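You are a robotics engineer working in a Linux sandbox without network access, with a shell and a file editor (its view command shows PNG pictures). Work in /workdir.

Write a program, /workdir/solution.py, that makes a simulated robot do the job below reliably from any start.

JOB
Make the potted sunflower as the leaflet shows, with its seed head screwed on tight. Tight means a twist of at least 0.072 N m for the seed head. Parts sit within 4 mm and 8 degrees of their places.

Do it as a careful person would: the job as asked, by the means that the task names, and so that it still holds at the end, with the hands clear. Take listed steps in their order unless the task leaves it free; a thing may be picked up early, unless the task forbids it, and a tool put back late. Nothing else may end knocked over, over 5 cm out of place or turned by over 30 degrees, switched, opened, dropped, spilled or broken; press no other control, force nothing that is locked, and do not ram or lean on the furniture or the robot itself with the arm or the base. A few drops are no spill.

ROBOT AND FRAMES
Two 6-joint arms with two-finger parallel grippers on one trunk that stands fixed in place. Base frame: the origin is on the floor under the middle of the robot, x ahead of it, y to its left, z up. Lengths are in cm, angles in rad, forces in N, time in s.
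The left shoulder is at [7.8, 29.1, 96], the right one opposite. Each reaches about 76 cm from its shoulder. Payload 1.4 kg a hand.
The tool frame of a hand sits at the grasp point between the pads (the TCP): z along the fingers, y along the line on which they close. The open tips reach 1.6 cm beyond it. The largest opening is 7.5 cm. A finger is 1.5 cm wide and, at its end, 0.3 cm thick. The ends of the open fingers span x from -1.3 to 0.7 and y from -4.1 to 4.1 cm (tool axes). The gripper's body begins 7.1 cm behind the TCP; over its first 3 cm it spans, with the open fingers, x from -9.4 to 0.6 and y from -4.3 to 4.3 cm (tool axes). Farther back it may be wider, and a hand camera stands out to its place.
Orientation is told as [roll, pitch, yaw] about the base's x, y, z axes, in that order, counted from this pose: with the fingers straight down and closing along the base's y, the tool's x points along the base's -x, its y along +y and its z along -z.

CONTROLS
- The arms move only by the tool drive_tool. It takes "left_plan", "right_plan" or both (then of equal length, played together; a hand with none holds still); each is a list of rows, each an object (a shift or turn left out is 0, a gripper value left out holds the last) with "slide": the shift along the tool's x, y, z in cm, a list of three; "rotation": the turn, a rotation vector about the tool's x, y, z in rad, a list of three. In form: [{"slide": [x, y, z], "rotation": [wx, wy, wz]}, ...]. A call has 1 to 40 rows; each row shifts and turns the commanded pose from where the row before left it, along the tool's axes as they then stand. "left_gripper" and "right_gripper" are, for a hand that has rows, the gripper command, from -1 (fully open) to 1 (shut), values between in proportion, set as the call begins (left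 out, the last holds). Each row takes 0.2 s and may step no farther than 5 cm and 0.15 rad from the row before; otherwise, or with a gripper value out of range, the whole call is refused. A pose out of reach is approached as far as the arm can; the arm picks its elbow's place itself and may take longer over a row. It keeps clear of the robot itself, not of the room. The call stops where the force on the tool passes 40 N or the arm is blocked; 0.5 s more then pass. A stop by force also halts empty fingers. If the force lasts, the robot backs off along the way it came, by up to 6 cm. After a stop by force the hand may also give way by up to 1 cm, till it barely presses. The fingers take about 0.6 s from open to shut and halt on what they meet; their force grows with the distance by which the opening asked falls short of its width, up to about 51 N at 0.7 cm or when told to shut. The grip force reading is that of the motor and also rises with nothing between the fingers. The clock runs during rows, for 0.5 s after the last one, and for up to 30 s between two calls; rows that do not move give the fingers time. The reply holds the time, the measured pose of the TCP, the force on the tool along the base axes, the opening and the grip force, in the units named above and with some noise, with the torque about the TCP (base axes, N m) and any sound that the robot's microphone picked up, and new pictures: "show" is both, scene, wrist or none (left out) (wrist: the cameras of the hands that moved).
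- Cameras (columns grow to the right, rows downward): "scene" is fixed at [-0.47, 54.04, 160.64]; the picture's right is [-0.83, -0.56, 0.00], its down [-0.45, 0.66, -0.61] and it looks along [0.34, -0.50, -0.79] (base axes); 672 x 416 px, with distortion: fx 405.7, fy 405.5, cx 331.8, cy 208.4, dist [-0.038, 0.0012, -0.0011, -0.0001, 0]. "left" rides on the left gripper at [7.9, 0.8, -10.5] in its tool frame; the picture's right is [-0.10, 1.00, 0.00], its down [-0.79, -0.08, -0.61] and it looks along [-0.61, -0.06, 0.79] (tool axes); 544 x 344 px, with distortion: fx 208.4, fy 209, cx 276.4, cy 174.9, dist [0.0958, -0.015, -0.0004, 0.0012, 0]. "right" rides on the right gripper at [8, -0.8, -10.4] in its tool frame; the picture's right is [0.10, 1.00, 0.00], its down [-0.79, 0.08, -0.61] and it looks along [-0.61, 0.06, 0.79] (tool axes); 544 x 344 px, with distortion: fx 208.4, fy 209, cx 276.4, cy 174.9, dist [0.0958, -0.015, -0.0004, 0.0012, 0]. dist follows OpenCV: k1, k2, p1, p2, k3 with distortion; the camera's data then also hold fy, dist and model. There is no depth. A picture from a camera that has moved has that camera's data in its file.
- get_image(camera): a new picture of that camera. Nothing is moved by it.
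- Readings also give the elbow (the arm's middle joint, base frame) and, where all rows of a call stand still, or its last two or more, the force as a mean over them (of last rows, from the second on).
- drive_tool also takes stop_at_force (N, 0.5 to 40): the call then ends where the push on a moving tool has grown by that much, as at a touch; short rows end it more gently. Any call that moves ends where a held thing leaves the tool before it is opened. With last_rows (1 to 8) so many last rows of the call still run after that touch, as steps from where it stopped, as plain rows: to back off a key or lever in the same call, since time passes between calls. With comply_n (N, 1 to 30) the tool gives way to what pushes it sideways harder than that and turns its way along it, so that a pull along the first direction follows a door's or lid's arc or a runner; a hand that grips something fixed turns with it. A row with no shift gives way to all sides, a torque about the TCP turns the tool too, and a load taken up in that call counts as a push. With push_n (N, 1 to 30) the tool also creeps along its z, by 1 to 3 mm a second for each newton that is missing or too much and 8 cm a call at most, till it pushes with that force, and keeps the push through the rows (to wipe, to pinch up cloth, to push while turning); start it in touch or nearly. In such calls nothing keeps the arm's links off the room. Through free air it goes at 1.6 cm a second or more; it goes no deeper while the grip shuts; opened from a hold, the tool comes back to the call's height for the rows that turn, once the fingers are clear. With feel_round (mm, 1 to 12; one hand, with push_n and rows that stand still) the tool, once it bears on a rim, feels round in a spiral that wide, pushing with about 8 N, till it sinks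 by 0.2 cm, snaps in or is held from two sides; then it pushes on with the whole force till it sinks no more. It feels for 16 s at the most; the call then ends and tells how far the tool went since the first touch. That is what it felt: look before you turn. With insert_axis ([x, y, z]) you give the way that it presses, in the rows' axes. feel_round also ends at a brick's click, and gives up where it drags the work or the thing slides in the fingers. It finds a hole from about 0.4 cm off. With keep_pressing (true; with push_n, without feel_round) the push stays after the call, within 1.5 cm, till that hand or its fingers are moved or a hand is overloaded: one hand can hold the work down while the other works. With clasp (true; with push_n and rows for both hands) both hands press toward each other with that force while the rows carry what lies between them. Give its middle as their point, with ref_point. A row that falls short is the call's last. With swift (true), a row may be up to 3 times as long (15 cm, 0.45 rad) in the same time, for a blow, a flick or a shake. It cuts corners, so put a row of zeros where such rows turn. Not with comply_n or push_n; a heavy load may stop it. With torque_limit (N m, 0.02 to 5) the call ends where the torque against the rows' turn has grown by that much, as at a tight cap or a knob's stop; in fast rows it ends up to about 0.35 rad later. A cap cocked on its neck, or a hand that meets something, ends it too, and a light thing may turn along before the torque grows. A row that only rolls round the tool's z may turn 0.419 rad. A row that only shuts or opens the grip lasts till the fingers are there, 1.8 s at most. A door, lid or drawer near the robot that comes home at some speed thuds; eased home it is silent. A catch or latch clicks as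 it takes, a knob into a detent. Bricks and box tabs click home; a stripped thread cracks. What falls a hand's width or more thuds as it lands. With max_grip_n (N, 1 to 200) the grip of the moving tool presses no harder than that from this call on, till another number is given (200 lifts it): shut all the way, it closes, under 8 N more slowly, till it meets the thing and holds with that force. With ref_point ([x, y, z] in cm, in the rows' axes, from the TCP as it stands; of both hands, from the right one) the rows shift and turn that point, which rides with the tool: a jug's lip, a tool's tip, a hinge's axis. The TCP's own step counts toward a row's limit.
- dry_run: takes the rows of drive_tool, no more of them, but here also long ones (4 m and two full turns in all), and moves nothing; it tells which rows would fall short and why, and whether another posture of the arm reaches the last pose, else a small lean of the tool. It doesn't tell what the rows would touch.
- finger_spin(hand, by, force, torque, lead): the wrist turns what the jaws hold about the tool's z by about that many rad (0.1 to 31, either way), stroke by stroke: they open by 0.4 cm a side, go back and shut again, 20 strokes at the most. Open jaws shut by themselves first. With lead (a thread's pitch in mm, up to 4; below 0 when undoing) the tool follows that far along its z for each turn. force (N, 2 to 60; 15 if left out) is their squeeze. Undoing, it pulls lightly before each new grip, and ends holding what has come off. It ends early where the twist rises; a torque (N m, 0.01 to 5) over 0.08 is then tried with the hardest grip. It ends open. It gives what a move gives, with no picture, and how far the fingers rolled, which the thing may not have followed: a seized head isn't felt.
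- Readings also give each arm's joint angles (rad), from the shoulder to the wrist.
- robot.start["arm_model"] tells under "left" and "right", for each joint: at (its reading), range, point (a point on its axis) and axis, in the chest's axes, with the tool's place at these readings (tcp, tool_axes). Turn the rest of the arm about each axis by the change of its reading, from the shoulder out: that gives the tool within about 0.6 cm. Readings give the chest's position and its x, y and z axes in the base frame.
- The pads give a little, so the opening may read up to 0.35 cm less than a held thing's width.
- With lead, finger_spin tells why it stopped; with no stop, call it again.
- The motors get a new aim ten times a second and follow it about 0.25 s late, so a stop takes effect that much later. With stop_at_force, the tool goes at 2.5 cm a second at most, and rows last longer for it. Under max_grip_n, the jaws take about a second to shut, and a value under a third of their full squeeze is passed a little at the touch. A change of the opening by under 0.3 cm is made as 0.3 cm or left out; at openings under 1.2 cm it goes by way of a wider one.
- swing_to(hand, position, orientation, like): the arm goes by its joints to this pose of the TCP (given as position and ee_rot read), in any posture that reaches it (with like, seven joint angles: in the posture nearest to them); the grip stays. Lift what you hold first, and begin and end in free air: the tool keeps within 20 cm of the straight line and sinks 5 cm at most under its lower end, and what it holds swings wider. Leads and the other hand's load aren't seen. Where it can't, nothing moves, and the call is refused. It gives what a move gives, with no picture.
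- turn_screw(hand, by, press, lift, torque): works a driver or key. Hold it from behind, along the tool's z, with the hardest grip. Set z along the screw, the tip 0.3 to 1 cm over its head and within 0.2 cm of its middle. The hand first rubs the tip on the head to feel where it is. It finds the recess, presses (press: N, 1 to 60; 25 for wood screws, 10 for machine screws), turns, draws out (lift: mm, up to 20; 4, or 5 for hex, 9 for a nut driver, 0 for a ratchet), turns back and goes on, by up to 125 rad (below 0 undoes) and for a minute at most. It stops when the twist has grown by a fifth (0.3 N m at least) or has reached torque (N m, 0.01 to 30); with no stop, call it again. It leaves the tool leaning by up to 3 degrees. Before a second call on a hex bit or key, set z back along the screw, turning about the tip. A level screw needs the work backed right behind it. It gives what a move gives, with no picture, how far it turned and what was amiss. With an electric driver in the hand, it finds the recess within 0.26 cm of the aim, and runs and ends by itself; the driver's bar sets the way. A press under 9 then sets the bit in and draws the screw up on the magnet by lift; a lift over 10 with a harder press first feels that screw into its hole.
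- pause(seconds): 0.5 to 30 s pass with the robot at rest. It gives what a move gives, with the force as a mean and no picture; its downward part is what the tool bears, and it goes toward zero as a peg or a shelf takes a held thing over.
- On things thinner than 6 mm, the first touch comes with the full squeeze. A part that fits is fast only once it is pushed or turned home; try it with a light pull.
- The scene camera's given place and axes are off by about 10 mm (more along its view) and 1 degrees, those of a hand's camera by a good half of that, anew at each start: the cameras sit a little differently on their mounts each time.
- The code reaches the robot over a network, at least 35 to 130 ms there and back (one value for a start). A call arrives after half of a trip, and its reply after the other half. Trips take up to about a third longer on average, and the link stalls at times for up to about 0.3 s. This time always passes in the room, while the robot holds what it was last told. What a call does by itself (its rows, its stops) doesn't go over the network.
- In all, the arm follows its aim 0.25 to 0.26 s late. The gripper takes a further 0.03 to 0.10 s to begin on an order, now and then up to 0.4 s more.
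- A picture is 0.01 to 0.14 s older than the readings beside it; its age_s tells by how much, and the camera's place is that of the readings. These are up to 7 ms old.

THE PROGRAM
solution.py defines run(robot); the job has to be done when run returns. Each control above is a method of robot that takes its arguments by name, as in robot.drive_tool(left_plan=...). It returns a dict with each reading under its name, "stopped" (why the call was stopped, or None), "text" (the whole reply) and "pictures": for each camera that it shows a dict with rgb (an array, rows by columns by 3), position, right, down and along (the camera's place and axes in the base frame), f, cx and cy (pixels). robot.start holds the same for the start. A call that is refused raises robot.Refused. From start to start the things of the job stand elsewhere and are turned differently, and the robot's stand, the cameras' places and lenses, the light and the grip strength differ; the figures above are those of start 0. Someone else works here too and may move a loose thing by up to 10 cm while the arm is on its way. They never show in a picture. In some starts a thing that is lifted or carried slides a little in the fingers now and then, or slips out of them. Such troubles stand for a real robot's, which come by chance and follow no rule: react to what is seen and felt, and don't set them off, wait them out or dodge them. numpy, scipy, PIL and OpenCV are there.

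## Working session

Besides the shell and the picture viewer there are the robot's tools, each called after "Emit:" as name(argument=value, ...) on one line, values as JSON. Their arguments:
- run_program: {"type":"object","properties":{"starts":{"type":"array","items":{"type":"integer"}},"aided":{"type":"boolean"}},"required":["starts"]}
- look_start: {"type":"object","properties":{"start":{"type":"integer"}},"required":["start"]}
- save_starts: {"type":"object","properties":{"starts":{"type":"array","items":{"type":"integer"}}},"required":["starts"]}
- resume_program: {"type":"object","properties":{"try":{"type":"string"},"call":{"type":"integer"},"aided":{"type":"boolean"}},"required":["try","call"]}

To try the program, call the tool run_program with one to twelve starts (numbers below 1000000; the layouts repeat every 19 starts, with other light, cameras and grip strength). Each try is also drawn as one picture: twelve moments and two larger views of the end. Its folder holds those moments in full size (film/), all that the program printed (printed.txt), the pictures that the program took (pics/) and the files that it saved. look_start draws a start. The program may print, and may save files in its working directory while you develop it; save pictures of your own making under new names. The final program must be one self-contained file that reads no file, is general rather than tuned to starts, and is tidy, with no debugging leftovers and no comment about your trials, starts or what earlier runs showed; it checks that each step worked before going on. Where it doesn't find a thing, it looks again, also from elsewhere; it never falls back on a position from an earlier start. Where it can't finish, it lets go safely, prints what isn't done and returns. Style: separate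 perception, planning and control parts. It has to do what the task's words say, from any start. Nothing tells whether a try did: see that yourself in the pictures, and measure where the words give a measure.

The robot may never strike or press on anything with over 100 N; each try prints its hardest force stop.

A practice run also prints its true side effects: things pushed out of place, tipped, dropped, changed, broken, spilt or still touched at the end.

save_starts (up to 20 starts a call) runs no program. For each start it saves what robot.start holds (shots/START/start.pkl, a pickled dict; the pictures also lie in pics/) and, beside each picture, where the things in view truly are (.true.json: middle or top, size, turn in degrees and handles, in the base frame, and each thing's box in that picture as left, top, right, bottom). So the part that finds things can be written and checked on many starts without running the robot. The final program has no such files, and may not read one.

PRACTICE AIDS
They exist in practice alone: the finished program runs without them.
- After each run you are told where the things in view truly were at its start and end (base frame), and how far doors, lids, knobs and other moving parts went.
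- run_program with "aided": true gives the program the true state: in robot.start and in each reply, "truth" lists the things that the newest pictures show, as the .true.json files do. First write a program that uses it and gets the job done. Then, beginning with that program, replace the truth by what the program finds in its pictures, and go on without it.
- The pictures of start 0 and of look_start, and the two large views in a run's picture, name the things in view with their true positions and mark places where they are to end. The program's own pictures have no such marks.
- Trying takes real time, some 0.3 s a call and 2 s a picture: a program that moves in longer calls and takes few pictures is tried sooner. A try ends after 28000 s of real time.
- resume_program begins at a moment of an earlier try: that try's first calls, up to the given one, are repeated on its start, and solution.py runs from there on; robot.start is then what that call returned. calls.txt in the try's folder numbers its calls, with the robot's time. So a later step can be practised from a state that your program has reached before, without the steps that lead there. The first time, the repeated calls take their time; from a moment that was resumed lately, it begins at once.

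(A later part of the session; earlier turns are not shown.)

```bash
cd /workdir/dev; cat p3_vision.py p4_scene.py
```

```text
# ============================================================================= perception

# hue (degrees), saturation and brightness ranges after white balance
COLOURS = {
    "terracotta": ((4, 23), (0.27, 0.8), (0.14, 2)),
    "brown": ((0, 27), (0.17, 0.5), (0.02, 0.58)),
    "orange": ((18, 31.5), (0.63, 2), (0.15, 2)),
    "wood": ((28.5, 41), (0.3, 0.6), (0.2, 2)),
    "yellow": ((36, 52), (0.6, 2), (0.15, 2)),
    "green": ((105, 170), (0.3, 2), (0.08, 2)),
    "dark": ((-90, 400), (-1, 0.22), (-1, 0.52)),
}


def camera_frame(picture):
    axes = np.transpose([picture["right"], picture["down"], picture["along"]])
    return frame(turn(turn_vector(axes)), picture["position"])


class View:
    """A hand camera's picture with its lens and the joint readings it was taken at."""

    def __init__(self, picture, arm):
        self.arm, self.q, self.opening = arm, arm.q.copy(), arm.opening
        self.focal = np.array([picture["f"], picture.get("fy", picture["f"])])
        self.centre = np.array([picture["cx"], picture["cy"]])
        self.distortion = np.array(picture.get("dist", np.zeros(5)), float)
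        rgb = np.asarray(picture["rgb"], np.float32) / 255
        top = rgb.max(-1)
        grey = rgb[(top - rgb.min(-1) < 0.2 * top) & (top > 0.1) & (top < 0.95)].mean(0)
        self.rgb = cv2.GaussianBlur(rgb * (grey[1] / grey), (0, 0), 0.6)
        self.hidden = np.zeros(top.shape, np.uint8)
        self.shares = {}

    @property
    def camera(self):
        return self.arm.camera_at(self.q)

    def share(self, colour):
        """How well each pixel has this colour, from 0 to 1."""
        if colour not in self.shares:
            hsv = cv2.cvtColor(cv2.GaussianBlur(self.rgb, (0, 0), 0.6), cv2.COLOR_RGB2HSV)
            hsv[..., 0] = (hsv[..., 0] + 30) % 360 - 30
            low, high = np.float32(COLOURS[colour]).T
            inside = np.minimum(hsv - low, high - hsv) / np.float32([3, 0.08, 0.06])
            share = np.clip(inside.min(-1) + 0.5, 0, 1)
            if colour == "brown":  # the seed head's grooves are part of it
                share = cv2.morphologyEx(share, cv2.MORPH_CLOSE, cv2.getStructuringElement(cv2.MORPH_ELLIPSE, (7, 7)))
            self.shares[colour] = share
        return self.shares[colour]

    def pixels(self, points):
        """Where points in the camera's frame show."""
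        flat = points[..., :2] / np.maximum(points[..., 2:], 0.2)
        k1, k2, p1, p2, k3 = self.distortion
        x, y = np.moveaxis(np.clip(flat, -2, 2), -1, 0)
        rr = np.minimum(x * x + y * y, 3.0)
        skew = np.stack([2 * p1 * x * y + p2 * (rr + 2 * x * x), p1 * (rr + 2 * y * y) + 2 * p2 * x * y], -1)
        return (flat * (1 + rr * (k1 + rr * (k2 + rr * k3)))[..., None] + skew) * self.focal + self.centre

    def pixels_of(self, points):
        """Where points in the base frame show."""
        return self.pixels(apply(inverse(self.camera), points))

    def prominence(self, point):
        """How large a thing at this point would show; 0 where it is hidden or out of the picture."""
        local = apply(inverse(self.camera), point + 2 * np.vstack([np.eye(3), -np.eye(3)]))
        shows = (self.sample(self.hidden, self.pixels(local), 255) < 128) & (local[:, 2] > 1)
        return np.mean(shows / length(local))

    @staticmethod
    def sample(image, pixels, outside=0.0):
        spots = np.float32(pixels).reshape(len(pixels), -1, 2)
        values = cv2.remap(image, spots, None, cv2.INTER_LINEAR, borderValue=(outside,) * 3)
        return values.reshape(pixels.shape[:-1] + image.shape[2:])

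    def rims(self, placement, pieces, spacing=2.5):
        """For each convex piece: points round its outline, their pixels and outward normals."""
        rims = []
        for piece in pieces:
            local = apply(placement, piece)
            if local[:, 2].min() < 0.5:
                continue
            flat = local[:, :2] / local[:, 2:] * self.focal
            order = cv2.convexHull(np.float32(flat), returnPoints=False)[:, 0]
            order = np.r_[order, order[0]]
            sides = np.diff(flat[order], axis=0)
            along = np.r_[0, np.cumsum(length(sides))]
            at = np.linspace(0, along[-1], int(np.clip(along[-1] / spacing, 8, 250)) + 1)
            at = (at[1:] + at[:-1]) / 2
            points = np.transpose([np.interp(at, along, axis) for axis in piece[order].T])
            normals = unit(sides[np.searchsorted(along, at) - 1]) @ [[0, -1], [1, 0]]
            rims.append((points, self.pixels(apply(placement, points)), normals))
        return rims

    def cover(self, placement, rims):
        """For each pixel, one over the distance of the nearest piece that covers it; else 0."""
        image = np.zeros(self.hidden.shape, np.float32)
        nearness = [1 / length(apply(placement, points.mean(0))) for points, _, _ in rims]
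        for k in np.argsort(nearness):
            cv2.fillPoly(image, [np.int32(np.clip(rims[k][1], -9999, 9999) * 8)], nearness[k], shift=3)
        return image

    def hide(self, placement, pieces):
        cover = cv2.dilate(self.cover(placement, self.rims(placement, pieces)), np.ones((5, 5), np.uint8))
        self.hidden = self.hidden | np.uint8(255 * (cover > 0))

    def outline(self, placement, pieces):
        """Points, pixels and normals along the pieces' joint outline, and what the pieces cover."""
        rims = self.rims(placement, pieces)
        cover = self.cover(placement, rims)
        if not rims:
            return np.zeros((0, 3)), np.zeros((0, 2)), np.zeros((0, 2)), cover
        points, pixels, normals = map(np.vstack, zip(*rims))
        covered = self.sample(np.sign(cover), pixels + 2.5 * normals, 1.0)
        free = (covered < 0.25) & (self.sample(self.hidden, pixels, 255) < 64)
        return points[free], pixels[free], normals[free], cover

    def edges(self, pixels, normals, reach, colour, kind):
        """How far along each normal the best edge of this kind lies, and how clear it is."""
        steps = np.arange(-reach - 2.5, reach + 2.6, 0.5)
        spots = pixels[:, None] + steps[:, None] * normals[:, None]
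        rgb, share = self.sample(self.rgb, spots), self.sample(self.share(colour), spots)
        blocked = self.sample(self.hidden, spots, 255) > 128
        change, within, beyond = rgb[:, 3:-7] - rgb[:, 7:-3], share[:, :-10], share[:, 10:]
        if (colour, kind) == ("brown", "outline"):  # the seed head is dark on dark, and its rim is greyish
            within = np.maximum(within, self.sample(self.share(colour), spots[:, :-10] - 3 * normals[:, None]))
            change *= np.sqrt(np.maximum(0.35 / (rgb[:, 5:-5].max(-1, keepdims=True) + 0.02), 1))
        strength, match = {
            "outline": (length(change), within * (1 - beyond)),
            "lighter": (np.maximum(change.sum(-1), 0) / 1.7, within),
            "darker": (np.maximum(-change.sum(-1), 0) / 1.7, np.maximum(within, beyond)),
            "any": (length(change), 1 - within),
        }[kind]
        steps, match = steps[5:-5], match * ~(blocked[:, :-10] | blocked[:, 10:])
        before, middle, after = strength[:, :-2], strength[:, 1:-1], strength[:, 2:]
        score = np.minimum(middle, 0.15) * match[:, 1:-1] * ((middle >= before) & (middle > after))
        best = np.arange(len(pixels)), np.argmax(score / (1 + (steps[1:-1] / reach) ** 2), axis=1)
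        bend = np.maximum(2 * middle[best] - before[best] - after[best], 1e-6)
        offsets = steps[1:-1][best[1]] + np.clip(0.25 * (after[best] - before[best]) / bend, -0.3, 0.3)
        return offsets, np.clip(score[best] / 0.04 - 0.3, 0, 1)


@dataclass
class Contour:
    """An edge to look for: the joint outline of convex pieces."""
    pieces: list
    colour: str
    kind: str = "outline"
    worth: float = 12.0  # as how many independent half-pixel readings it counts; under 10 it is a minor edge


def match_edges(sightings, placed, reach):
    """For each contour of each thing: the points that nothing hides, and the edges found near them."""
    outlines = [[view.outline(placement, contour.pieces) for contour in contours]
                for (view, contours), placement in zip(sightings, placed)]
    for index, ((view, contours), placement) in enumerate(zip(sightings, placed)):
        others = [outlines[k][0][3] for k, (same, _) in enumerate(sightings) if same is view and k != index]
        screen = cv2.dilate(np.max(others, 0), np.ones((3, 3), np.uint8)) if others else 0 * outlines[index][0][3]
        for contour, (points, pixels, normals, _) in zip(contours, outlines[index]):
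            if len(points):
                local = apply(placement, points)
                free = view.sample(screen, pixels) * (length(local) + 0.3) < 1
                offsets, clear = view.edges(pixels, normals, reach, contour.colour, contour.kind)
                slopes = np.sum((view.pixels(local[:, None] + 1e-4 * np.eye(3)) - pixels[:, None])
                                * normals[:, None], -1) / 1e-4
                yield index, contour, points[free], slopes[free], offsets[free], clear[free]


def fit_contours(sightings, placements, covariance, reaches, start=0.0):
    """Finds the x that lays contours on the pictures' edges, with a prior about zero.

    sightings are (view, contours) pairs, whose first contour is the thing's solid body, and
    placements(x) gives each thing's pose in its camera.  Gives x, its covariance and, for each
    sighting, how well each visible point of its major contours lies on an edge.
    """
    x, prior = start + np.zeros(len(covariance)), np.linalg.inv(covariance)
    for reach in reaches:
        placed = placements(x)
        changes = np.array([placements(x + 1e-5 * step) - placed for step in np.eye(len(x))]) / 1e-5
        rows = [np.zeros((0, len(x) + 4))]
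        for index, contour, points, slopes, offsets, clear in match_edges(sightings, placed, reach):
            moves = changes[:, index, :3] @ np.c_[points, np.ones(len(points))].T
            weight = 4 * clear * contour.worth / max(len(clear), 2 * contour.worth)
            owner = np.full(len(clear), index if contour.worth >= 10 else -1)
            rows.append(np.c_[offsets, weight, clear, owner, np.sum(moves * slopes.T, 1).T])
        rows = np.vstack(rows)
        (offsets, weight, clear, owner), slopes, step = rows[:, :4].T, rows[:, 4:], np.zeros(len(x))
        for _ in range(2):
            weighted = slopes.T * weight / (1 + ((slopes @ step - offsets) / max(0.7, reach / 3)) ** 2)
            covariance = np.linalg.inv(weighted @ slopes + prior)
            step = covariance @ (weighted @ offsets - prior @ x)
        x = x + step
    matched = clear * (np.abs(slopes @ step - offsets) < 1.3)
    return x, covariance, [matched[owner == index] for index in range(len(sightings))]
TABLE = 75.0
BOARD_HALVES, BOARD_THICKNESS = np.array([13.44, 9.44]), 0.8
POT_RADIUS, POT_HEIGHT, SOIL_HEIGHT = 5.72, 8.8, 8.4
STEM_FLANGE, STEM_SHOULDER, STEM_LENGTH = 8.5, 14.5, 19.6
# shares of a thing's outline that must match: to find it, to follow it, and to follow it from close by
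SURE, LIKELY, FAINT = 0.55, 0.4, 0.3


@dataclass(eq=False)
class Kind:
    """What a thing looks like, in its own frame: z up from the middle of its underside."""
    name: str
    contours: list
    repeats: int          # how often its look repeats round z; 0 if it is round
    levels: tuple         # heights over the table at which its colour is looked for
    radius: float = 0.0   # of the hub
    height: float = 0.0   # of the hub
    grip: float = 0.0     # height at which the fingertips belong

    @property
    def pieces(self):
        return self.contours[0].pieces


def hub_part(name, colour, radius, height, bore, grip, count, strand, *stations):
    body = [lathed((radius, 0), (radius, height))] + petals(count, strand, *stations)
    contours = [Contour(body, colour), Contour([lathed((radius, height))], colour, "lighter", 8),
                Contour([lathed((bore, height))], colour, "darker", 4)]
    return Kind(name, contours, count, (1.4,), radius, height, grip)


BOARD = Kind("board", [Contour([box(*np.outer(BOARD_HALVES, (-1, 1)), (0, BOARD_THICKNESS))], "wood", worth=20)],
             2, (BOARD_THICKNESS,))
POT = Kind("pot", [Contour([lathed((4.27, 0), (5.3, 6.7)), lathed((5.62, 6.7), (POT_RADIUS, POT_HEIGHT))],
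                           "terracotta")], 0, (3, 6))
STEM = Kind("stem", [Contour([lathed((0.785, 3), (0.785, STEM_FLANGE)),
                              lathed((0.86, STEM_FLANGE - 0.15), (0.86, STEM_FLANGE)),
                              lathed((0.545, STEM_FLANGE), (0.545, STEM_SHOULDER))], "green"),
                     Contour([lathed((0.26, STEM_SHOULDER), (0.26, STEM_LENGTH))], "green", "any", 4),
                     Contour([box((-0.56, 0.56), (-0.56, 0.56), (0, 2.9))], "green", worth=8)],
            0, (5, 7, 9, 11, 13), 0.545, STEM_SHOULDER, 9.0)
POT_HOLE = Kind("hole", [Contour([box((-0.8, 0.8), (-0.8, 0.8), (SOIL_HEIGHT,))], "brown", "darker", 10),
                         POT.contours[0]], 4, ())
STEM_FOOT = Kind("foot", [Contour(STEM.contours[2].pieces, "green")], 4, ())
BARE_STEM = Kind("bare stem", [Contour(STEM.pieces + [lathed((0.7, 0), (0.7, 3))], "green")], 0, ())
FALLEN = frame(turn([0, np.pi / 2, 0]), [-7.2, 0.0, 0.8])  # a stem that lies along x
FALLEN_STEM = Kind("fallen stem", [Contour([apply(FALLEN, piece) for piece in BARE_STEM.pieces], "green")], 1, (1.2,))
LEAVES = hub_part("leaf pair", "green", 1.08, 1.83, 0.62, 0.75, 2, 0.22, (1.3, 0.3, 0.3), (2.3, 1.25, 0.33),
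                  (3.8, 1.45, 0.6), (5.6, 1.0, 1.22), (7.05, 0, 2.0))
CALYX = hub_part("calyx", "green", 1.21, 1.2, 0.34, 0.6, 6, 0.25, (1.3, 0.14, 0.25), (1.7, 0.31, 0.3),
                 (2.15, 0.34, 0.36), (2.6, 0.26, 0.47), (2.92, 0, 0.6))
LARGE_RING = hub_part("large petal ring", "yellow", 1.32, 1.5, 0.34, 0.86, 12, 0.27, (1.5, 0.2, 0.25),
                      (2.8, 0.5, 0.3), (3.9, 0.6, 0.6), (5.0, 0.48, 0.97), (5.98, 0, 1.42))
SMALL_RING = hub_part("small petal ring", "orange", 1.31, 1.5, 0.33, 0.86, 10, 0.25, (1.5, 0.11, 0.25),
                      (2.2, 0.44, 0.4), (3.05, 0.54, 0.68), (3.84, 0.37, 1.08), (4.33, 0, 1.42))
SEED_HEAD = Kind("seed head", [Contour([lathed((1.87, 0), (2.02, 0.3), (2.02, 0.95), (1.75, 1.5),
                                               (1.0, 1.8), (0.3, 1.9))], "brown")], 0, (1.4,), 2.0, 1.2, 0.3)


def stands(kind, pose):
    """Whether this is the stem on its foot, which is met from the side; all else is met from above."""
    return kind is STEM and pose[2, 2] > 0.8


def nudged(pose, x):
    """Poses shifted by x[:3] and turned by x[3:] about their own origins, along the base axes."""
    moved = pose.copy()
    moved[..., :3, :3] = turn(x[..., 3:]) @ pose[..., :3, :3]
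    moved[..., :3, 3] += x[..., :3]
    return moved


def doubt(shift, lift, tilt, yaw):
    """The covariance of a pose from its standard errors."""
    return np.diag(np.square([shift, shift, lift, tilt, tilt, yaw]))


def lever(offset):
    """How a small shift and turn at one point show at another that is fixed to it at this offset."""
    return np.block([[np.eye(3), np.cross(np.eye(3), offset).T], [np.zeros((3, 3)), np.eye(3)]])


def matched_share(outlines):
    points = np.concatenate(outlines)
    return points.sum() / max(len(points), 25)


@dataclass
class Sighting:
    """Where a thing was seen, how surely, and for each picture how well its outline's points matched."""
    pose: np.ndarray
    covariance: np.ndarray
    outlines: list = ()

    @property
    def support(self):
        return matched_share(self.outlines)

    @property
    def point(self):
        return self.pose[:3, 3]

    @property
    def axis(self):
        return self.pose[:3, 2]

    @property
    def tilt(self):
        return angle_between(self.axis, UP)


def measure_together(things, cameras, reaches, riders=()):
    """Fits the poses of things and cameras to pictures.

    things is {kind: rough Sighting} and cameras {view: covariance of its pose}.  riders are pairs
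    of a thing and the thing or view that carries it, carriers first; its covariance is then about its carrier.
    Gives the new Sightings and {view: its camera's pose}.
    """
    keys, count = [*things, *cameras], len(things)
    starts = [thing.pose for thing in things.values()] + [view.camera for view in cameras]
    links = np.eye(6 * len(keys)).reshape(len(keys), 6, -1)
    for rider, carrier in [map(keys.index, pair) for pair in riders]:
        links[rider] += lever((starts[rider] - starts[carrier])[:3, 3]) @ links[carrier]
    links = np.vstack(links)
    prior = links @ block_diag(*[thing.covariance for thing in things.values()], *cameras.values()) @ links.T

    def poses_for(x):
        return nudged(np.array(starts), x.reshape(-1, 6))

    def placements(x):
        poses = poses_for(x)
        return (inverse(poses[count:])[:, None] @ poses[:count]).reshape(-1, 4, 4)

    x, covariance, matched = fit_contours([(view, kind.contours) for view in cameras for kind in things],
                                          placements, prior, reaches)
    poses, found = poses_for(x), {}
    for k, kind in enumerate(things):
        part = slice(6 * k, 6 * k + 6)
        found[kind] = Sighting(poses[k], covariance[part, part], matched[k::count])
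    return found, dict(zip(cameras, poses[count:]))


def measure(kind, views, guess, covariance, reaches=(8, 5, 3, 2)):
    """Fits one thing's pose to pictures, of which the first is taken as it reads."""
    kind = BARE_STEM if kind is STEM and not stands(kind, guess) else kind
    cameras = {view: doubt(0.15, 0.1, 0.003, 0.003) * (1e-4 if view is views[0] else 1) for view in views}
    return measure_together({kind: Sighting(guess, covariance)}, cameras, reaches)[0][kind]


def candidates(kind, views, count, cell=0.3):
    """The likeliest upright poses of a thing, from a map of its colour over the table."""
    xs, ys = np.arange(10, 78, cell), np.arange(-62, 62, cell)
    evidence = 0
    for height in kind.levels:
        points = np.stack(np.meshgrid(xs, ys, TABLE + height), -1)[:, :, 0]
        votes, weights = 0, 1e-6
        for view in views:
            local = apply(inverse(view.camera), points)
            pixels = view.pixels(local)
            weight = (view.sample(view.hidden, pixels, 255) < 128) * (local[..., 2] > 3) / length(local) ** 3
            votes = votes + weight * view.sample(view.share(kind.contours[0].colour), pixels)
            weights = weights + weight
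        evidence = evidence + np.float32(votes / weights) / len(kind.levels)
    half = int((max(length(piece[:, :2]).max() for piece in kind.pieces) + 2) / cell)
    yaws = np.arange(0, 2 * np.pi / kind.repeats, 0.11) if kind.repeats else [0.0]
    scores = []
    for yaw in yaws:
        inside = np.zeros((2 * half + 1,) * 2, np.uint8)
        for piece in kind.pieces:
            corners = np.int32(np.round(apply(upright(0.0, yaw), piece)[:, :2] / cell + half))
            cv2.fillConvexPoly(inside, cv2.convexHull(corners), 1)
        gap = cv2.distanceTransform(1 - inside, cv2.DIST_L2, 3) * cell
        border = (gap > 0.3) & (gap < 2)
        scores.append(cv2.filter2D(evidence, -1, np.float32(inside / inside.sum() - border / border.sum())))
    best, score = np.argmax(scores, 0), np.max(scores, 0)
    poses = []
    while len(poses) < count and score.max() > 0.12:
        row, column = np.unravel_index(np.argmax(score), score.shape)
        poses.append(upright([xs[column], ys[row], TABLE], yaws[best[row, column]]))
        cv2.circle(score, (int(column), int(row)), half + 3, 0.0, -1)
    return poses


def search(kind, views, possible):
    """Looks for a loose thing wherever possible(point) holds; gives its best Sighting, or None."""
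    standing, lying = doubt(1, 0.15, 0.01, 0.01), doubt(1, 0.5, 0.2, 0.1)
    on_board = upright(BOARD_THICKNESS * UP)
    looks = {POT: [(POT, [np.eye(4)], standing)],
             STEM: [(STEM, [on_board], standing),
                    (FALLEN_STEM, [upright(0.4 * UP, yaw) @ FALLEN for yaw in (0, np.pi)], lying)]}
    over_edge = [frame(turn(0.3 * level(heading)), 0.5 * UP) for heading in np.arange(4) * np.pi / 2]
    found = []
    for look, postures, covariance in looks.get(kind, [(kind, [on_board, np.eye(4), *over_edge], lying)]):
        for pose in [pose for pose in candidates(look, views, 7) if possible(pose[:3, 3])][:4]:
            near = sorted(views, key=lambda view: -view.prominence(pose[:3, 3] + UP * np.mean(look.levels)))[:4]
            for posture in postures:
                guess = pose @ posture if kind is STEM else shifted(posture @ upright(0.0, yaw_of(pose)), pose[:3, 3])
                found.append(measure(kind, near, guess, covariance, (12, 8, 5, 3, 2)))
                if not 0.15 < found[-1].support < 0.78:
                    break
    print("search", kind.name, [(s.point.round(1).tolist(), round(float(s.tilt), 2), round(float(s.support), 2)) for s in sorted(found, key=lambda s: -s.support)[:3]])  # dbg
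    found = [sighting for sighting in found if sighting.support > (SURE if kind in looks else 0.62)]
    return max(found, key=lambda sighting: sighting.support, default=None)


def calibrate_fingers(arm, views):
    """Finds where the camera really sits from the outline of the fingers in its pictures; tells if that is sure."""
    given = inverse(arm.given_mount)
    shifts = np.stack(np.meshgrid(*[np.arange(-2.4, 2.5, 0.2)] * 3), -1).reshape(-1, 3)
    score = 0
    for view in views:
        view.hidden[:] = 0
        view.hide(given, [PALM])
        points, _, normals, _ = view.outline(given, fingers(view.opening))
        pixels, margin = view.pixels(apply(given, points[::3]) + shifts[:, None]), 3 * normals[::3]
        dark = view.share("dark")
        score = score + np.mean(view.sample(dark, pixels - margin) * (1 - view.sample(dark, pixels + margin)), 1)
    guess = shifted(given, shifts[np.argmax(score)])
    for view in views:
        view.hidden[:] = 0
        view.hide(guess, [PALM])
    sightings = [(view, [Contour(fingers(view.opening), "dark")]) for view in views]
    x, _, matched = fit_contours(sightings, lambda x: np.array([nudged(guess, x)] * len(views)),
                                 doubt(0.5, 0.5, 0.008, 0.008), (5, 3, 2, 2))
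    print("fingers", inverse(guess)[:3, 3], inverse(nudged(guess, x))[:3, 3], np.array([m.mean() for m in matched]))  # dbg
    arm.grip = nudged(guess, x)
    set_errors(arm, ARM_ERRORS[0])
    for view in views:
        view.hidden[:] = 0
        view.hide(arm.grip, fingers(view.opening) + [PALM])
    return max(points.mean() for points, view in zip(matched, views) if view.opening > 3) > LIKELY


# what an arm's joint offsets, camera mount and stand are off by: the usual values and their spread
ARM_ERRORS = np.array([[0, 0.008, 0.006, 0, 0, 0, 0.15, 0, -0.35, 0, -0.007, 0, 0.1, 0, -0.2, 0, -0.022],
                       [0.006, 0.009, 0.006, 0.045, 0.03, 0.05, 0.12, 0.05, 0.12, 0.003, 0.006, 0.003,
                        0.2, 0.1, 0.06, 0.0015, 0.006]])


def set_errors(arm, errors):
    """The readings hide part of the wrist's offset by a shift of the whole arm."""
    shift = errors[12:15] + [22 * errors[3], 8 * errors[4] - 3 * errors[5], 0]
    arm.errors, arm.offsets, arm.mount = errors, errors[:6], nudged(inverse(arm.grip), errors[6:12])
    arm.stand = shifted(turned_about(np.eye(4), arm.base, turn([*errors[15:], 0])), shift)


def calibrate_arms(arms, views):
    """Finds the arms' errors that make all pictures agree on the two boards and the pot.

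    Gives the boards' poses, or None if they and the pot were not clearly seen.
    """
    poses = candidates(BOARD, views, 2) + candidates(POT, views, 1)
    if len(poses) < 3:
        return None
    kinds, (usual, spread) = (BOARD, BOARD, POT), ARM_ERRORS
    joints = [np.array([view.q for view in views if view.arm is arm]) for arm in arms]
    views = [view for arm in arms for view in views if view.arm is arm]

    def unpack(x):
        for arm, part in zip(arms, x[9:].reshape(2, -1)):
            set_errors(arm, usual + part)
        return np.array([nudged(pose, np.r_[dx, dy, 0, 0, 0, yaw])
                         for pose, (dx, dy, yaw) in zip(poses, x[:9].reshape(3, 3))])

    def placements(x):
        things = unpack(x)
        cameras = np.vstack([arm.camera_at(q) for arm, q in zip(arms, joints)])
        return (inverse(cameras)[:, None] @ things).reshape(-1, 4, 4)

    start = np.r_[np.zeros(9), np.concatenate([arm.errors - usual for arm in arms])]
    x, _, matched = fit_contours([(view, kind.contours) for view in views for kind in kinds], placements,
                                 np.diag(np.square([4, 4, 0.15] * 3 + [*spread] * 2)),
                                 (30, 22, 15, 10, 6, 4, 3, 2), start)
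    things = unpack(x)
    return things[:2] if min(np.concatenate(matched[k::3]).mean() for k in range(3)) > 0.45 else None
```

```bash
cd /workdir/dev; cat p6_plan.py
```

```text
# =============================================================================== planning

FINGERTIP = np.array([0.0, 0.0, 1.6])
DRAWN_BACK = frame(origin=[0, 0, -4.5])    # where a hand goes when it has let go
STEM_SEAT = 5.6                            # height of the planted stem's foot over the table
# the parts in the leaflet's order, with the heights of their seats on the stem
SEATS = {STEM: 0.0, LEAVES: STEM_FLANGE, CALYX: STEM_SHOULDER, LARGE_RING: STEM_SHOULDER + 1.2,
         SMALL_RING: STEM_SHOULDER + 2.7, SEED_HEAD: STEM_SHOULDER + 4.2}
THREAD_START = 19.1                        # where the seed head comes to rest before it is turned
STEM_PITCHES, HUB_PITCHES = (0.9, 0.8, 1.0), (0.4, 0.5, 0.6, 0.7, 0.8)  # of a hand that takes a part to its seat
ANY_PITCHES = (-0.7, -0.5, -0.3, -0.1, 0.1, 0.3, 0.5, 0.65, 0.8)
PINCHES = ((1.0, 0.95), (1.0, 0.85), (1.0, 1.05), (0.85, 0.95), (0.85, 1.1), (0.7, 1.1))  # slant, pitch
PLATFORM = (upright([2.0, 0.0, 79.0]), (16.0, 46.0), 0.0, 7.5)
TIP_SPHERES = 8


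@dataclass
class Unrest:
    """How far things may have moved since they were last seen, and how far off their edges are sought."""
    pot: float
    lean: float
    held: float
    camera: float
    reaches: tuple


STILL = Unrest(0.08, 0.008, 0.1, 0.2, (7, 4, 3, 2, 2))
TOUCHED = Unrest(0.08, 0.03, 0.25, 0.5, (16, 11, 7, 4, 3, 2, 2))
MOVED = Unrest(1.0, 0.03, 0.5, 0.5, (30, 22, 16, 11, 7, 4, 3, 2, 2))


def entry_height(kind):
    """The height, in its mate's frame, at which a part first meets its mate."""
    return SOIL_HEIGHT - STEM_SEAT if kind is STEM else STEM_LENGTH


def hand_spheres(opening):
    """Spheres (x, y, z, radius) that fill the hand, in the tool frame; the first TIP_SPHERES are its fingertips."""
    finger = np.array([[0.6, 0.15, 1.6, 0.0], [-0.7, 0.15, 1.6, 0.0], [0.0, 0.1, 0.8, 0.6], [-0.8, 0.2, -0.6, 1.3],
                       [-0.4, 0.6, -2.6, 1.2], [-2.8, 0.3, -2.8, 1.4], [-0.7, 1.2, -4.8, 1.6],
                       [-3.8, 0.6, -4.8, 1.6], [-7.4, 1.0, -6.6, 1.8]]) + [0, opening / 2, 0, 0]
    palm = [[x, y, -8.8, 2.2] for x in (-1.3, -4.4, -7.5) for y in (-2.8, 0, 2.8)]
    rest = [[-4.4, 0, -12.5, 3.6], [-4.4, 0, -17, 4.8], [4, 0, -11.5, 1.8], [8, 0, -11.2, 2.1]]
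    return np.vstack([np.hstack([finger, finger * [1, -1, 1, 1]]).reshape(-1, 4), palm, rest])


def sample_points(kind):
    """Some points over a part's surface and along its axis."""
    corners = np.vstack(kind.pieces)
    axis = np.outer(np.linspace(0, STEM_LENGTH if kind is STEM else kind.height, 14), UP)
    return np.vstack([corners[::len(corners) // 29], axis])


def blocks_of(kind, pose):
    """Upright rounded blocks (pose, half sizes, corner radius, height) that hold a thing."""
    if kind is POT:
        return [(pose, (0, 0), 5.0, 6.7), (shifted(pose, 6.7 * UP), (0, 0), POT_RADIUS, POT_HEIGHT - 6.7)]
    if kind is STEM:
        return [(pose, (0, 0), 0.8, STEM_SHOULDER), (pose, (0, 0), 0.3, STEM_LENGTH)]
    x, y, z = np.abs(np.vstack(kind.pieces)).max(0)
    return [(pose, (x - y, 0), y, z)] if kind is LEAVES else [(pose, (0, 0), x, z)]


def gaps(spheres, blocks):
    """The least distance from each set of spheres, of shape (..., count, 4), to any block."""
    least = np.inf
    for pose, halves, radius, height in blocks:
        local = apply(inverse(pose), spheres[..., :3])
        side = length(np.maximum(np.abs(local[..., :2]) - halves, 0)) - radius - 1e-3
        end = np.abs(local[..., 2] - height / 2) - height / 2
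        distance = np.hypot(np.maximum(side, 0), np.maximum(end, 0)) + np.minimum(np.maximum(side, end), 0)
        least = np.minimum(least, np.min(distance - spheres[..., 3], -1))
    return least


def grip_frame(kind, heading, pitch):
    """The pose, in a part's own frame, of a hand that grips it from this heading."""
    tool = hand_frame(0.0, heading, pitch)
    lowest_corner = apply(tool, FINGERTIP + [0.6 * np.sign(pitch), 0, 0])
    behind = {STEM: -0.15, SEED_HEAD: 0.25}.get(kind, 0.2) * np.sign(pitch)
    return shifted(tool, kind.grip * UP - behind * level(heading) - lowest_corner)


def fallen_grips(pose, any_way):
    """Poses, in a fallen stem's frame, of a hand that grips it: at its thick part and toward its tip, or any way."""
    down = heading_of(-pose[2, :3])
    leans = [(1.1, 0), (1.2, 0), (1.3, 0)]
    if any_way:
        leans += [(pitch, 0) for pitch in (1.55, 1.85, 2.1)] + [(pitch, np.pi) for pitch in (1.0, 1.3, 1.6, 1.85)]
    tools = [(hand_frame(0.0, down + aside, pitch, roll), down + aside)
             for (pitch, roll), aside in product(leans, (0.0, -0.25, 0.25))]
    return [shifted(tool, height * UP + 0.3 * level(heading) - apply(tool, FINGERTIP))
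            for height in ((6.0, 4.0, 11.5) if any_way else (6.0,)) for tool, heading in tools]


def backed_off(kind, pose, grip, distance):
    """The hand's pose on its way in to a grip."""
    way = level(yaw_of(pose @ grip)) if stands(kind, pose) else UP
    return shifted(pose @ grip, distance * way)


def pinch_frame(side, height, slant, pitch):
    """The pose, from the pot's foot, of shut fingers whose tips touch it behind its middle, too low to tip it."""
    tool = hand_frame(0.0, -side * slant, pitch, -side * 1.0)
    return shifted(tool, 5.0 * level(side * (1.7 - 0.7 * slant)) + height * UP - apply(tool, FINGERTIP))


def station(arm, reach, azimuth, height, pitch, swivel):
    """The tool pose for a place given from the arm's base; azimuth and swivel count toward the middle."""
    point = arm.base + reach * level(-arm.side * azimuth)
    return hand_frame([*point[:2], height], -arm.side * (azimuth + swivel), pitch)


class Scene:
    """What is known of the things: where they were last seen, and which a hand holds."""

    def __init__(self):
        self.boards = []
        self.fixtures = [PLATFORM, (upright([50.0, 0.0, TABLE - 5]), (80.0, 90.0), 0.0, 5.0)]
        self.seen = {}   # kind: Sighting
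        self.held = {}   # arm: (kind, its pose in the tool frame)
        self.built = []  # the parts that are in their places

    def plant(self, pot, unrest, turned):
        """Guesses for the pot, turned by some angle, and for the parts in it; and who rides on whom."""
        foot, spin = np.r_[self.seen[POT].point[:2], TABLE], turn(UP * turned)
        spread = doubt(unrest.pot, 0.02, 0.002, 0.25 * unrest.pot)
        things, riders = {pot: Sighting(upright(foot, yaw_of(self.seen[POT].pose) + turned), spread)}, []
        for kind in self.built:
            if kind is STEM:
                pose = frame(spin @ self.seen[STEM].pose[:3, :3], foot + STEM_SEAT * UP)
                things[STEM] = Sighting(pose, doubt(0.08, 0.03, unrest.lean, 0.005))
            else:
                on_stem, spread = inverse(self.seen[STEM].pose) @ self.seen[kind].pose, doubt(0.02, 0.04, 0.01, 0.03)
                if unrest is not STILL:
                    on_stem = upright((on_stem[2, 3] if kind is SEED_HEAD else SEATS[kind]) * UP, yaw_of(on_stem))
                    spread = doubt(0.04, 0.1, 0.025, 0.15)
                things[kind] = Sighting(things[STEM].pose @ on_stem, spread)
            riders.append((kind, pot if kind is STEM else STEM))
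        return things, riders

    def in_fingers(self, arm, slack):
        """A guess for what a hand holds: it may slide and turn between the pads, but its axis stays midway."""
        kind, pose = self.held[arm]
        nip = apply(pose, apply(inverse(pose), FINGERTIP / 2)[2] * UP)
        pose = arm.pose @ shifted(pose, [0, -0.035 * arm.side - nip[1], 0])
        across, axis = np.outer(arm.pose[:3, 1], arm.pose[:3, 1]), np.outer(pose[:3, 2], pose[:3, 2])
        spread = block_diag(slack ** 2 * (np.eye(3) - across) + 0.03 ** 2 * across,
                            (0.3 * slack) ** 2 * (np.eye(3) - 0.999 * (kind is STEM) * axis))
        carry = lever(pose[:3, 3] - apply(arm.pose, nip))
        return Sighting(pose, carry @ spread @ carry.T)

    def mate(self, kind):
        """The frame in which a part's seat is given: the stem's, or for the stem that of its seat in the pot."""
        if kind is STEM:
            return upright(self.seen[POT].point + STEM_SEAT * UP, yaw_of(self.seen[POT].pose))
        return self.seen[STEM].pose

    def over_seat(self, kind, pose):
        """How far a part at this pose is above its seat; infinite if it is not on the plant's axis."""
        point = apply(inverse(self.mate(kind)), pose[:3, 3])
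        return point[2] - SEATS[kind] if length(point[:2]) < 0.6 else np.inf

    def on_plant(self, kind, pose):
        return self.over_seat(kind, pose) < entry_height(kind) - SEATS[kind] - 0.15

    def carried(self, arm):
        return arm.pose @ self.held[arm][1]

    def move_plant(self, shift):
        """Notes that the pot has gone along the table, with all that is in it."""
        for kind in (POT, *self.built):
            self.seen[kind].pose = shifted(self.seen[kind].pose, shift * [1, 1, 0])

    def keep_off_leaflet(self):
        """The leaflet leans back from just behind the pot; that room is never entered."""
        pot = self.seen[POT].point
        self.fixtures += [(upright(pot + [19 + 0.33 * height, 0, height]), (10.0, 19.0), 0.0, 4.0)
                          for height in range(0, 24, 4)]

    def may_hold(self, point):
        """Whether a thing of the job may be at this point of the table."""
        return point[0] < 68 and gaps(np.r_[point[:2], TABLE + 3.9, 0.0][None], self.fixtures) > 0

    def past_boards(self, points, inset=0.0):
        """For each point, the level shift that leads to it from the nearest board; 0 over a board."""
        halves, shifts = BOARD_HALVES - inset, []
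        for board in self.boards:
            places = apply(inverse(board), points)[:, :2]
            shifts.append((places - np.clip(places, -halves, halves)) @ board[:3, :2].T)
        return np.array(shifts)[np.argmin(length(np.array(shifts)), 0), np.arange(len(points))]

    def settle(self, kind):
        """Corrects a loose part's pose by how things rest.

        The stem stands square in its holder, the seed head lies flat or propped on a board's edge,
        and nothing is sunk into a board or the table.
        """
        seen = self.seen[kind]
        if stands(kind, seen.pose):
            board = min(self.boards, key=lambda pose: length(pose[:3, 3] - seen.point))
            seen.pose = upright(seen.point, yaw_of(board))
            return
        if kind is SEED_HEAD:
            middle = apply(seen.pose, [kind.height * 0.8 * UP])
            beyond = self.past_boards(middle)[0]
            tilt = np.arcsin(BOARD_THICKNESS / (1.55 + length(beyond))) * (0.15 < length(beyond) < 2.1)
            seen.pose = turned_about(seen.pose, middle[0],
                                     turn(np.cross(UP, unit(beyond)) * tilt) @ turn_onto(seen.axis, UP))
        points = apply(seen.pose, np.vstack(kind.pieces))
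        ground = TABLE + BOARD_THICKNESS * (length(self.past_boards(points, 0.4)) == 0)
        seen.pose = shifted(seen.pose, np.clip(np.max(ground - points[:, 2]), 0, 0.8) * UP)

    def board_blocks(self):
        return [(pose, BOARD_HALVES, 0.0, BOARD_THICKNESS) for pose in self.boards]

    def board_corners(self):
        return np.array([apply(pose, BOARD.pieces[0][::2]) for pose in self.boards])

    def thing_blocks(self, ignoring=()):
        return [block for kind, thing in self.seen.items() if kind not in ignoring
                for block in blocks_of(kind, thing.pose)]

    def blocks(self, ignoring=()):
        return self.fixtures + self.board_blocks() + self.thing_blocks(ignoring)


class Planner:
    """Chooses poses and routes that are in reach and clear of the things and of the other arm."""

    def __init__(self, body, scene):
        self.body, self.scene = body, scene
        self.home = {arm: arm.joints_for(station(arm, 21, -0.15, 102, 0.3, 0.0)) for arm in body.arms}

    def spheres(self, arm, q, opening=None, loaded=True):
        """Spheres that fill the arm, the hand and what it holds, at these joint angles."""
        local = hand_spheres(arm.opening if opening is None else opening)
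        if loaded and arm in self.scene.held:
            kind, pose = self.scene.held[arm]
            points = apply(pose, sample_points(kind))
            local = np.vstack([local, np.c_[points, np.full(len(points), 0.4)]])
        pivots = arm.pivots_at(q)
        links = [pivots[..., joint, :] + share * (pivots[..., joint - 1, :] - pivots[..., joint, :])
                 for joint, share in ((4, 0), (3, 0), (3, 0.25), (3, 0.5), (3, 0.75), (2, 0), (2, 0.3))]
        centres = np.concatenate([apply(arm.pose_at(q), local[:, :3]), np.stack(links, -2)], -2)
        radii = np.broadcast_to(np.r_[local[:, 3], [5.5] * len(links)], centres.shape[:-1])
        return np.concatenate([centres, radii[..., None]], -1)

    @staticmethod
    def off_platform(arm, q, opening=None):
        """The hand's distance from the robot's platform as the robot itself reckons it, by its readings."""
        local = hand_spheres(arm.opening if opening is None else opening)
        centres = apply(arm.chain.forward(q), local[:, :3])
        return gaps(np.concatenate([centres, 0 * centres[..., :1] + local[:, 3:]], -1), [PLATFORM])

    def clearance(self, arm, q, ignoring=(), opening=None, other_q=None, loaded=True, tips=1.0):
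        """The arm's least distance from the things and the other arm, for each row of q.

        Where the fingertips are to be steered by sight, their distance counts as tips times as large.
        """
        own = self.spheres(arm, q, opening, loaded)
        other = self.body.other(arm)
        theirs = self.spheres(other, other.q if other_q is None else other_q).reshape(-1, 4)
        apart = (cdist(own[..., :3].reshape(-1, 3), theirs[:, :3]) - theirs[:, 3]).min(1)
        apart = apart.reshape(own.shape[:-1]) - own[..., 3]
        near, far = (gaps(some, self.scene.blocks(ignoring)) for some in np.split(own, [TIP_SPHERES], -2))
        return np.min([tips * near, far, apart.min(-1) - 1.0, self.off_platform(arm, q, opening)], 0)

    def rate(self, arm, poses, ignoring=(), **options):
        """Joint angles for poses, their clearance (below 0 if out of reach) and the joints' spare travel."""
        seed = np.zeros(poses.shape[:-2] + (6,)) + [0, 0.5, 1.4, 1.0, 1.57, 0]
        seed[..., 0] = arm.heading_to(poses[..., :3, 3])
        q, arrived = arm.solve(poses, seed)
        room = np.full(arrived.shape, -9.0)
        if arrived.any():
            room[arrived] = self.clearance(arm, q[arrived], ignoring, **options)
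        spare = np.minimum(q - arm.chain.low, arm.chain.upper_ends(q, arm.chain.high) - q) - JOINT_MARGIN
        return q, room, np.min(spare * [1, 1, 0.3, 1, 1, 1], -1)

    def route(self, arm, goal, ignoring=()):
        """Waypoints of joint angles to goal: straight there, or by way of poses higher up and farther back."""
        ends = np.array([arm.q, goal])
        tight = np.minimum(self.clearance(arm, ends, ignoring), 2.5)
        tips = arm.pose_at(ends)[:, :3, 3]

        def legs(starts, stops):
            """For each leg: its length, plus a price for coming near things."""
            q = np.linspace(starts, stops, 16, axis=1)
            points = arm.pose_at(q)[..., :3, 3]
            wanted = np.minimum(2.5, np.min(tight + 0.2 * length(points[..., None, :] - tips), -1))
            short = np.max(wanted - self.clearance(arm, q, ignoring), -1).clip(0)
            return length(np.diff(points, axis=1)).sum(-1) + 8 * length(stops - starts) + 40 * short, short

        price, short = legs(ends[:1], ends[1:])
        if short[0] < 0.25:
            return [goal]
        options = [(price[0], short[0], [goal])]
        vias = []
        for q, pose in zip(ends, arm.pose_at(ends)):
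            back = -level(arm.heading_to(pose[:3, 3]))
            shifts = [rise * UP + retreat * back for rise, retreat in
                      ((5, 0), (12, 0), (2, 7), (8, 8), (18, 6), (8, 16), (22, 16), (0, 13))]
            vias.append(arm.solve(np.array([shifted(pose, shift) for shift in shifts]), q)[0])
        first, last = np.vstack([ends[:1], vias[0]]), np.vstack([ends[1:], vias[1]])
        out, home = legs(ends[[0] * len(first)], first), legs(last, ends[[1] * len(last)])
        for i, via in enumerate(first):
            if out[1][i] < 1.5:
                across = legs(np.tile(via, (len(last), 1)), last)
                options += [(out[0][i] + across[0][j] + home[0][j], max(out[1][i], across[1][j], home[1][j]),
                             [via, last[j], goal]) for j in range(len(last))]
        _, short, waypoints = min(options, key=lambda option: option[0])
        if short > 1.8:
            raise Trouble(f"there is no clear way for the {arm.name} arm")
        return waypoints

    def camera_poses(self, arm, point, azimuths, distances, elevations, sides, rises):
        """Tool poses whose camera has point that far to the side of, and above, the middle of its view."""
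        poses = []
        for azimuth, distance, elevation, side, rise in product(azimuths, distances, elevations, sides, rises):
            pose = hand_frame(0.0, azimuth + side, 0.914 - elevation - rise)
            camera = point + distance * (np.sin(elevation) * UP - np.cos(elevation) * level(azimuth))
            poses.append(shifted(pose, camera - apply(pose, inverse(arm.grip)[:3, 3])))
        return np.array(poses)

    def best(self, arm, poses, merits, ignoring=(), least_room=1.0, **options):
        """The joint angles of the pose with the most merit and room, or None."""
        q, room, spare = self.rate(arm, poses, ignoring, **options)
        score = np.where(room > least_room, merits + 0.3 * np.minimum(room, 3) + 2 * np.minimum(spare, 0.15), -np.inf)
        return q[np.argmax(score)] if np.isfinite(score.max()) else None

    def overlook(self, arm, point, distance):
        """Joint angles that look down on point from about this distance, with shut fingers out of the way."""
        azimuths = arm.heading_to(point) + np.linspace(-0.9, 0.9, 7)
        poses = self.camera_poses(arm, point, azimuths, distance * np.array([1, 1.2, 1.5]), (0.6, 0.8, 1.0),
                                  (0,), (-0.35,))
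        sight = apply(poses, inverse(arm.grip)[None, :3, 3])[:, 0] - point
        return self.best(arm, poses, 2 * unit(sight)[:, 2] - 3 * length(sight) / distance, least_room=2.0)

    def watch(self, arm, point, elevation, holder_q):
        """Joint angles from which this arm sees point from the side of the other one, clear of its holder_q."""
        across = unit((self.body.other(arm).camera_at(holder_q[0])[:3, 3] - point) * [1, 1, 0])
        azimuths = arm.heading_to(point) + np.linspace(-0.6, 0.9, 7) * -arm.side
        poses = self.camera_poses(arm, point, azimuths, (16, 18, 21, 25, 30), elevation + np.array([-0.15, 0, 0.15]),
                                  (-0.45, 0.45), (-0.15,))
        sight = apply(poses, inverse(arm.grip)[None, :3, 3])[:, 0] - point
        apart = angle_between(sight * [1, 1, 0], across)
        merits = 4 * np.sin(apart) - 0.2 * length(sight) - 2 * np.abs(np.arcsin(unit(sight)[:, 2]) - elevation)
        return self.best(arm, poses, merits, least_room=2.0, other_q=holder_q, opening=0.0)

    def reach_to(self, points):
        """How far points are from the farther arm."""
        return np.max([length((points - arm.base)[..., :2]) for arm in self.body.arms], 0)

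    def work_spot(self):
        """A free place between the boards, not close to the parts, where both arms reach over the top of the stem."""
        scene, pot = self.scene, self.scene.seen[POT].point
        front = np.sort(scene.board_corners()[..., 0])[:, :2].mean()
        spots = np.vstack([pot, *([x, y, TABLE] for x in np.arange(max(front + 3.5, 34), pot[0] - 2)
                                  for y in pot[1] + np.arange(-12, 13) if abs(y - pot[1]) < pot[0] - x)])
        track = np.linspace(np.tile(pot, (len(spots), 1)), spots, 8, axis=1) + 0.8 * UP
        room = gaps(np.concatenate([track, np.full(track.shape[:2] + (1,), 4.6)], -1)[:, 1:],
                    scene.board_blocks() + scene.thing_blocks([POT, *scene.built]))
        crowding = sum(np.maximum(17 - length(spots - thing.point), 0) for kind, thing in scene.seen.items()
                       if kind not in (POT, *scene.built))
        cost = (np.maximum(self.reach_to(spots), 46) + 0.15 * length(spots - pot) + 0.4 * crowding
                + 1.5 * np.maximum(3 - room, 0))
        cost[1:] += np.where(room[1:] < 0.7, np.inf, 2.0)
        return spots[np.argmin(cost)]

    def pull(self):
        """The shift that brings the pot toward its work spot, and each hand's pinch on it."""
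        pot = self.scene.seen[POT].point
        whole = (self.work_spot() - pot) * [1, 1, 0]
        for share in (1.0, 0.75, 0.5):
            pinches = {}
            for arm, height, (slant, pitch) in product(self.body.arms, (2.8, 3.7), PINCHES):
                pinch = pinch_frame(arm.side, height, slant, pitch)
                track = np.array([shifted(pinch, pot + part * share * whole + [0, arm.side * out, 0])
                                  for part, out in product(np.linspace(0, 1, 5), (0, 2.2))])
                if (arm not in pinches and self.rate(arm, track[:2], [POT], opening=0.0)[1].min() > 0.8
                        and self.rate(arm, track, [POT, *self.scene.built], opening=0.0)[1].min() > 0.8):
                    pinches[arm] = pinch
            if len(pinches) == 2:
                return share * whole, pinches
        return np.zeros(3), {}

    def rate_tracks(self, arm, tracks, ignoring, **options):
        """The merit of each track of tool poses: roomy, far from the joints' ends and straight ahead."""
        _, room, spare = self.rate(arm, tracks, ignoring, tips=8.0, **options)
        room, spare, first = room.min(-1), spare.min(-1), tracks[..., 0, :, :]
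        askew = wrap(heading_of(first[..., :3, 1]) - np.pi / 2 - arm.heading_to(first[..., :3, 3]))
        stretch = np.maximum(length(first[..., :2, 3] - arm.base[:2]) - 47, 0)
        merits = np.minimum(room, 2.2) + 5 * np.minimum(spare, 0.2) - 0.6 * askew ** 2 - 0.02 * stretch ** 2
        return np.where(room > 0.4, merits, -np.inf)

    def seat_track(self, kind):
        """The points over the plant between which a part is carried by hand."""
        heights = [entry_height(kind) + 2, SEATS[kind] + 1.6 * (kind is LEAVES)]
        return apply(self.scene.mate(kind), np.outer(heights, UP))

    def carrying(self, arm, kind, grip):
        """The yaw at which a part held with this grip is best carried to its seat, and its merit."""
        yaws = yaw_of(self.scene.mate(kind)) + np.arange(0, 6.28, np.pi / 2 if kind is STEM else 0.15)
        yaws = yaws[np.cos(yaws + heading_of(grip[:3, 2]) - arm.heading_to(self.scene.seen[POT].point)) > 0]
        tracks = np.array([[upright(point, yaw) @ grip for point in self.seat_track(kind)] for yaw in yaws])
        merits = self.rate_tracks(arm, tracks, [kind, *self.scene.built], loaded=False, opening=3.0)
        return yaws[np.argmax(merits)], merits.max()

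    def sweep(self, arm, grip, centre):
        """The yaws, clockwise, through which a hand with this grip can turn a part that stands at centre."""
        yaws = arm.heading_to(centre) - yaw_of(grip) - np.pi + np.arange(0.9, -0.91, -0.1)
        poses = np.array([upright(centre + UP, yaw) @ grip for yaw in yaws])
        _, room, spare = self.rate(arm, poses, SEATS, loaded=False, opening=6.0,
                                   other_q=self.home[self.body.other(arm)])
        return yaws[(room > 0.5) & (spare > 0.03)]

    def grips(self, kind, pose, any_way=False):
        """All ways (merit, arm, grip) to take a part that is at this pose, the best first."""
        ignoring = [kind] + self.scene.built * self.scene.on_plant(kind, pose)
        pitches, ways = STEM_PITCHES if kind is STEM else ANY_PITCHES if any_way else HUB_PITCHES, []
        for arm in self.body.arms:
            if kind is STEM and not stands(kind, pose):
                grips = fallen_grips(pose, any_way)
                flaws = [3 * abs((pose @ grip)[2, 1]) for grip in grips]
            else:
                headings = arm.heading_to(pose[:3, 3]) - yaw_of(pose) + np.linspace(-1.6, 1.6, 17)
                grips = [grip_frame(kind, heading, pitch) for heading in headings for pitch in pitches]
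                flaws = [(0.5 if any_way else 2.0) * abs(pitch - 0.5)
                         + 0.4 * (kind is CALYX) * (1 - np.cos(kind.repeats * heading))
                         for heading in headings for pitch in pitches]
            tracks = np.array([[pose @ grip, backed_off(kind, pose, grip, 4.5), shifted(pose @ grip, 4 * UP)]
                               for grip in grips])
            merits = self.rate_tracks(arm, tracks, ignoring, opening=2 * kind.radius + 1.4) - flaws
            ways += [(merit, arm, grip) for merit, grip in zip(merits, grips) if np.isfinite(merit)]
        return sorted(ways, key=lambda way: -way[0])

    def way_to_seat(self, kind, pose):
        """The best merit, arm and grip to take a part from this pose to its seat.

        A grip counts for less if it would not serve with the part a little tilted in it.
        """
        best, carrying = (-np.inf, None, None), {}
        for merit, arm, grip in self.grips(kind, pose):
            key = (arm, round(grip[2, 2], 3), round(yaw_of(grip), 3) if kind is STEM else 0)
            if key not in carrying:
                merits = [self.carrying(arm, kind, grip @ frame(turn([0, tilt, 0])))[1] for tilt in (0, -0.08, 0.08)]
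                carrying[key] = (merits[0] + max(min(merits), -2.0)) / 2
            if merit + carrying[key] > best[0]:
                best = merit + carrying[key], arm, grip
        return best

    def free_poses(self, arm, kind, pose, flatten=True):
        """Poses from which a part would lie flat and free on a board, handy for an arm; the best first."""
        scene = self.scene
        flat = frame(turn_onto(pose[:3, 2], unit(pose[:3, 2] * [1, 1, 0]) if kind is STEM else UP) @ pose[:3, :3])
        flat = shifted(flat, 0.8 * UP - 7 * flat[:3, 2]) if kind is STEM else flat
        if kind is not STEM and not flatten:
            flat = frame(pose[:3, :3], -(np.vstack(kind.pieces) @ pose[2, :3]).min() * UP)
        yaws = np.linspace(-1, 1, 7) - heading_of(flat[:3, 2]) if kind is STEM else np.arange(7) * 0.9
        footing = [[0, 0, 1], [0, 0, 13]] if kind is STEM else [[0, 0, 0]]
        places = product(np.arange(-10, 10.1, 2), np.arange(-6, 6.1, 2), [BOARD_THICKNESS])
        poses = []
        for place, board, yaw in product(places, scene.boards, yaws):
            point = apply(board, place)
            pose = upright(point, arm.heading_to(point) + yaw) @ flat
            if np.all(np.abs(apply(inverse(board) @ pose, footing)[:, :2]) < BOARD_HALVES - 1.5):
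                poses.append(pose)
        poses = np.array(poses)
        points = apply(poses, sample_points(kind))
        room = gaps(np.concatenate([points, np.zeros(points.shape[:2] + (1,))], -1),
                    [PLATFORM, *scene.fixtures[2:]] + scene.thing_blocks([kind]))
        reach = length(poses[:, :2, 3] - arm.base[:2])
        merits = np.minimum(room, 3) + 0.1 * np.minimum(room, 12) - 0.02 * (reach - 34) ** 2
        return poses[[k for k in np.argsort(-merits) if room[k] > 0.8]]

    def rate_setting(self, arm, kind, tools):
        """The merit of each tool pose for laying a part down and drawing back."""
        tracks = np.stack([tools, tools @ DRAWN_BACK, frame(origin=5 * UP) @ tools], -3)
        return self.rate_tracks(arm, tracks, [kind], loaded=False, opening=2 * kind.radius + 2)

    def way_down(self, arm):
        """The pose of a hand that lays what it holds flat on a free place, or None."""
        kind, pose = self.scene.held[arm]
        tools = self.free_poses(arm, kind, arm.pose @ pose)[:300] @ inverse(pose)
        merits = self.rate_setting(arm, kind, tools)
        return tools[np.argmax(merits - 0.005 * np.arange(len(tools)))] if np.isfinite(merits).any() else None

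    def way_aside(self, kind):
        """The best merit, arm, grip and pose on a board to move a part to, so as to take it to its seat from there."""
        pose, best = self.scene.seen[kind].pose, (-np.inf, None, None, None)
        ways = self.grips(kind, pose, any_way=True)
        for arm, flatten in product(dict.fromkeys(arm for _, arm, _ in ways), (True, False)):
            taking, _, grips = zip(*[way for way in ways if way[1] is arm][:6])
            poses, tried = self.free_poses(arm, kind, pose, flatten)[:250], []
            merits = np.minimum(taking, self.rate_setting(arm, kind, poses[:, None] @ np.array(grips)))
            for index in np.argsort(0.005 * np.arange(len(poses)) - merits.max(1)):
                point = poses[index, :3, 3]
                if len(tried) < 3 and merits[index].max() > best[0] and all(length(point - at) > 3 for at in tried):
                    tried.append(point)
                    lying = poses[index] if kind is STEM else upright(point, yaw_of(poses[index]))
                    merit = merits[index].max() + min(self.way_to_seat(kind, lying)[0] - 5.5, 0) - 0.3 * (not flatten)
                    if merit > best[0]:
                        best = merit, arm, grips[np.argmax(merits[index])], poses[index]
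        return best
```

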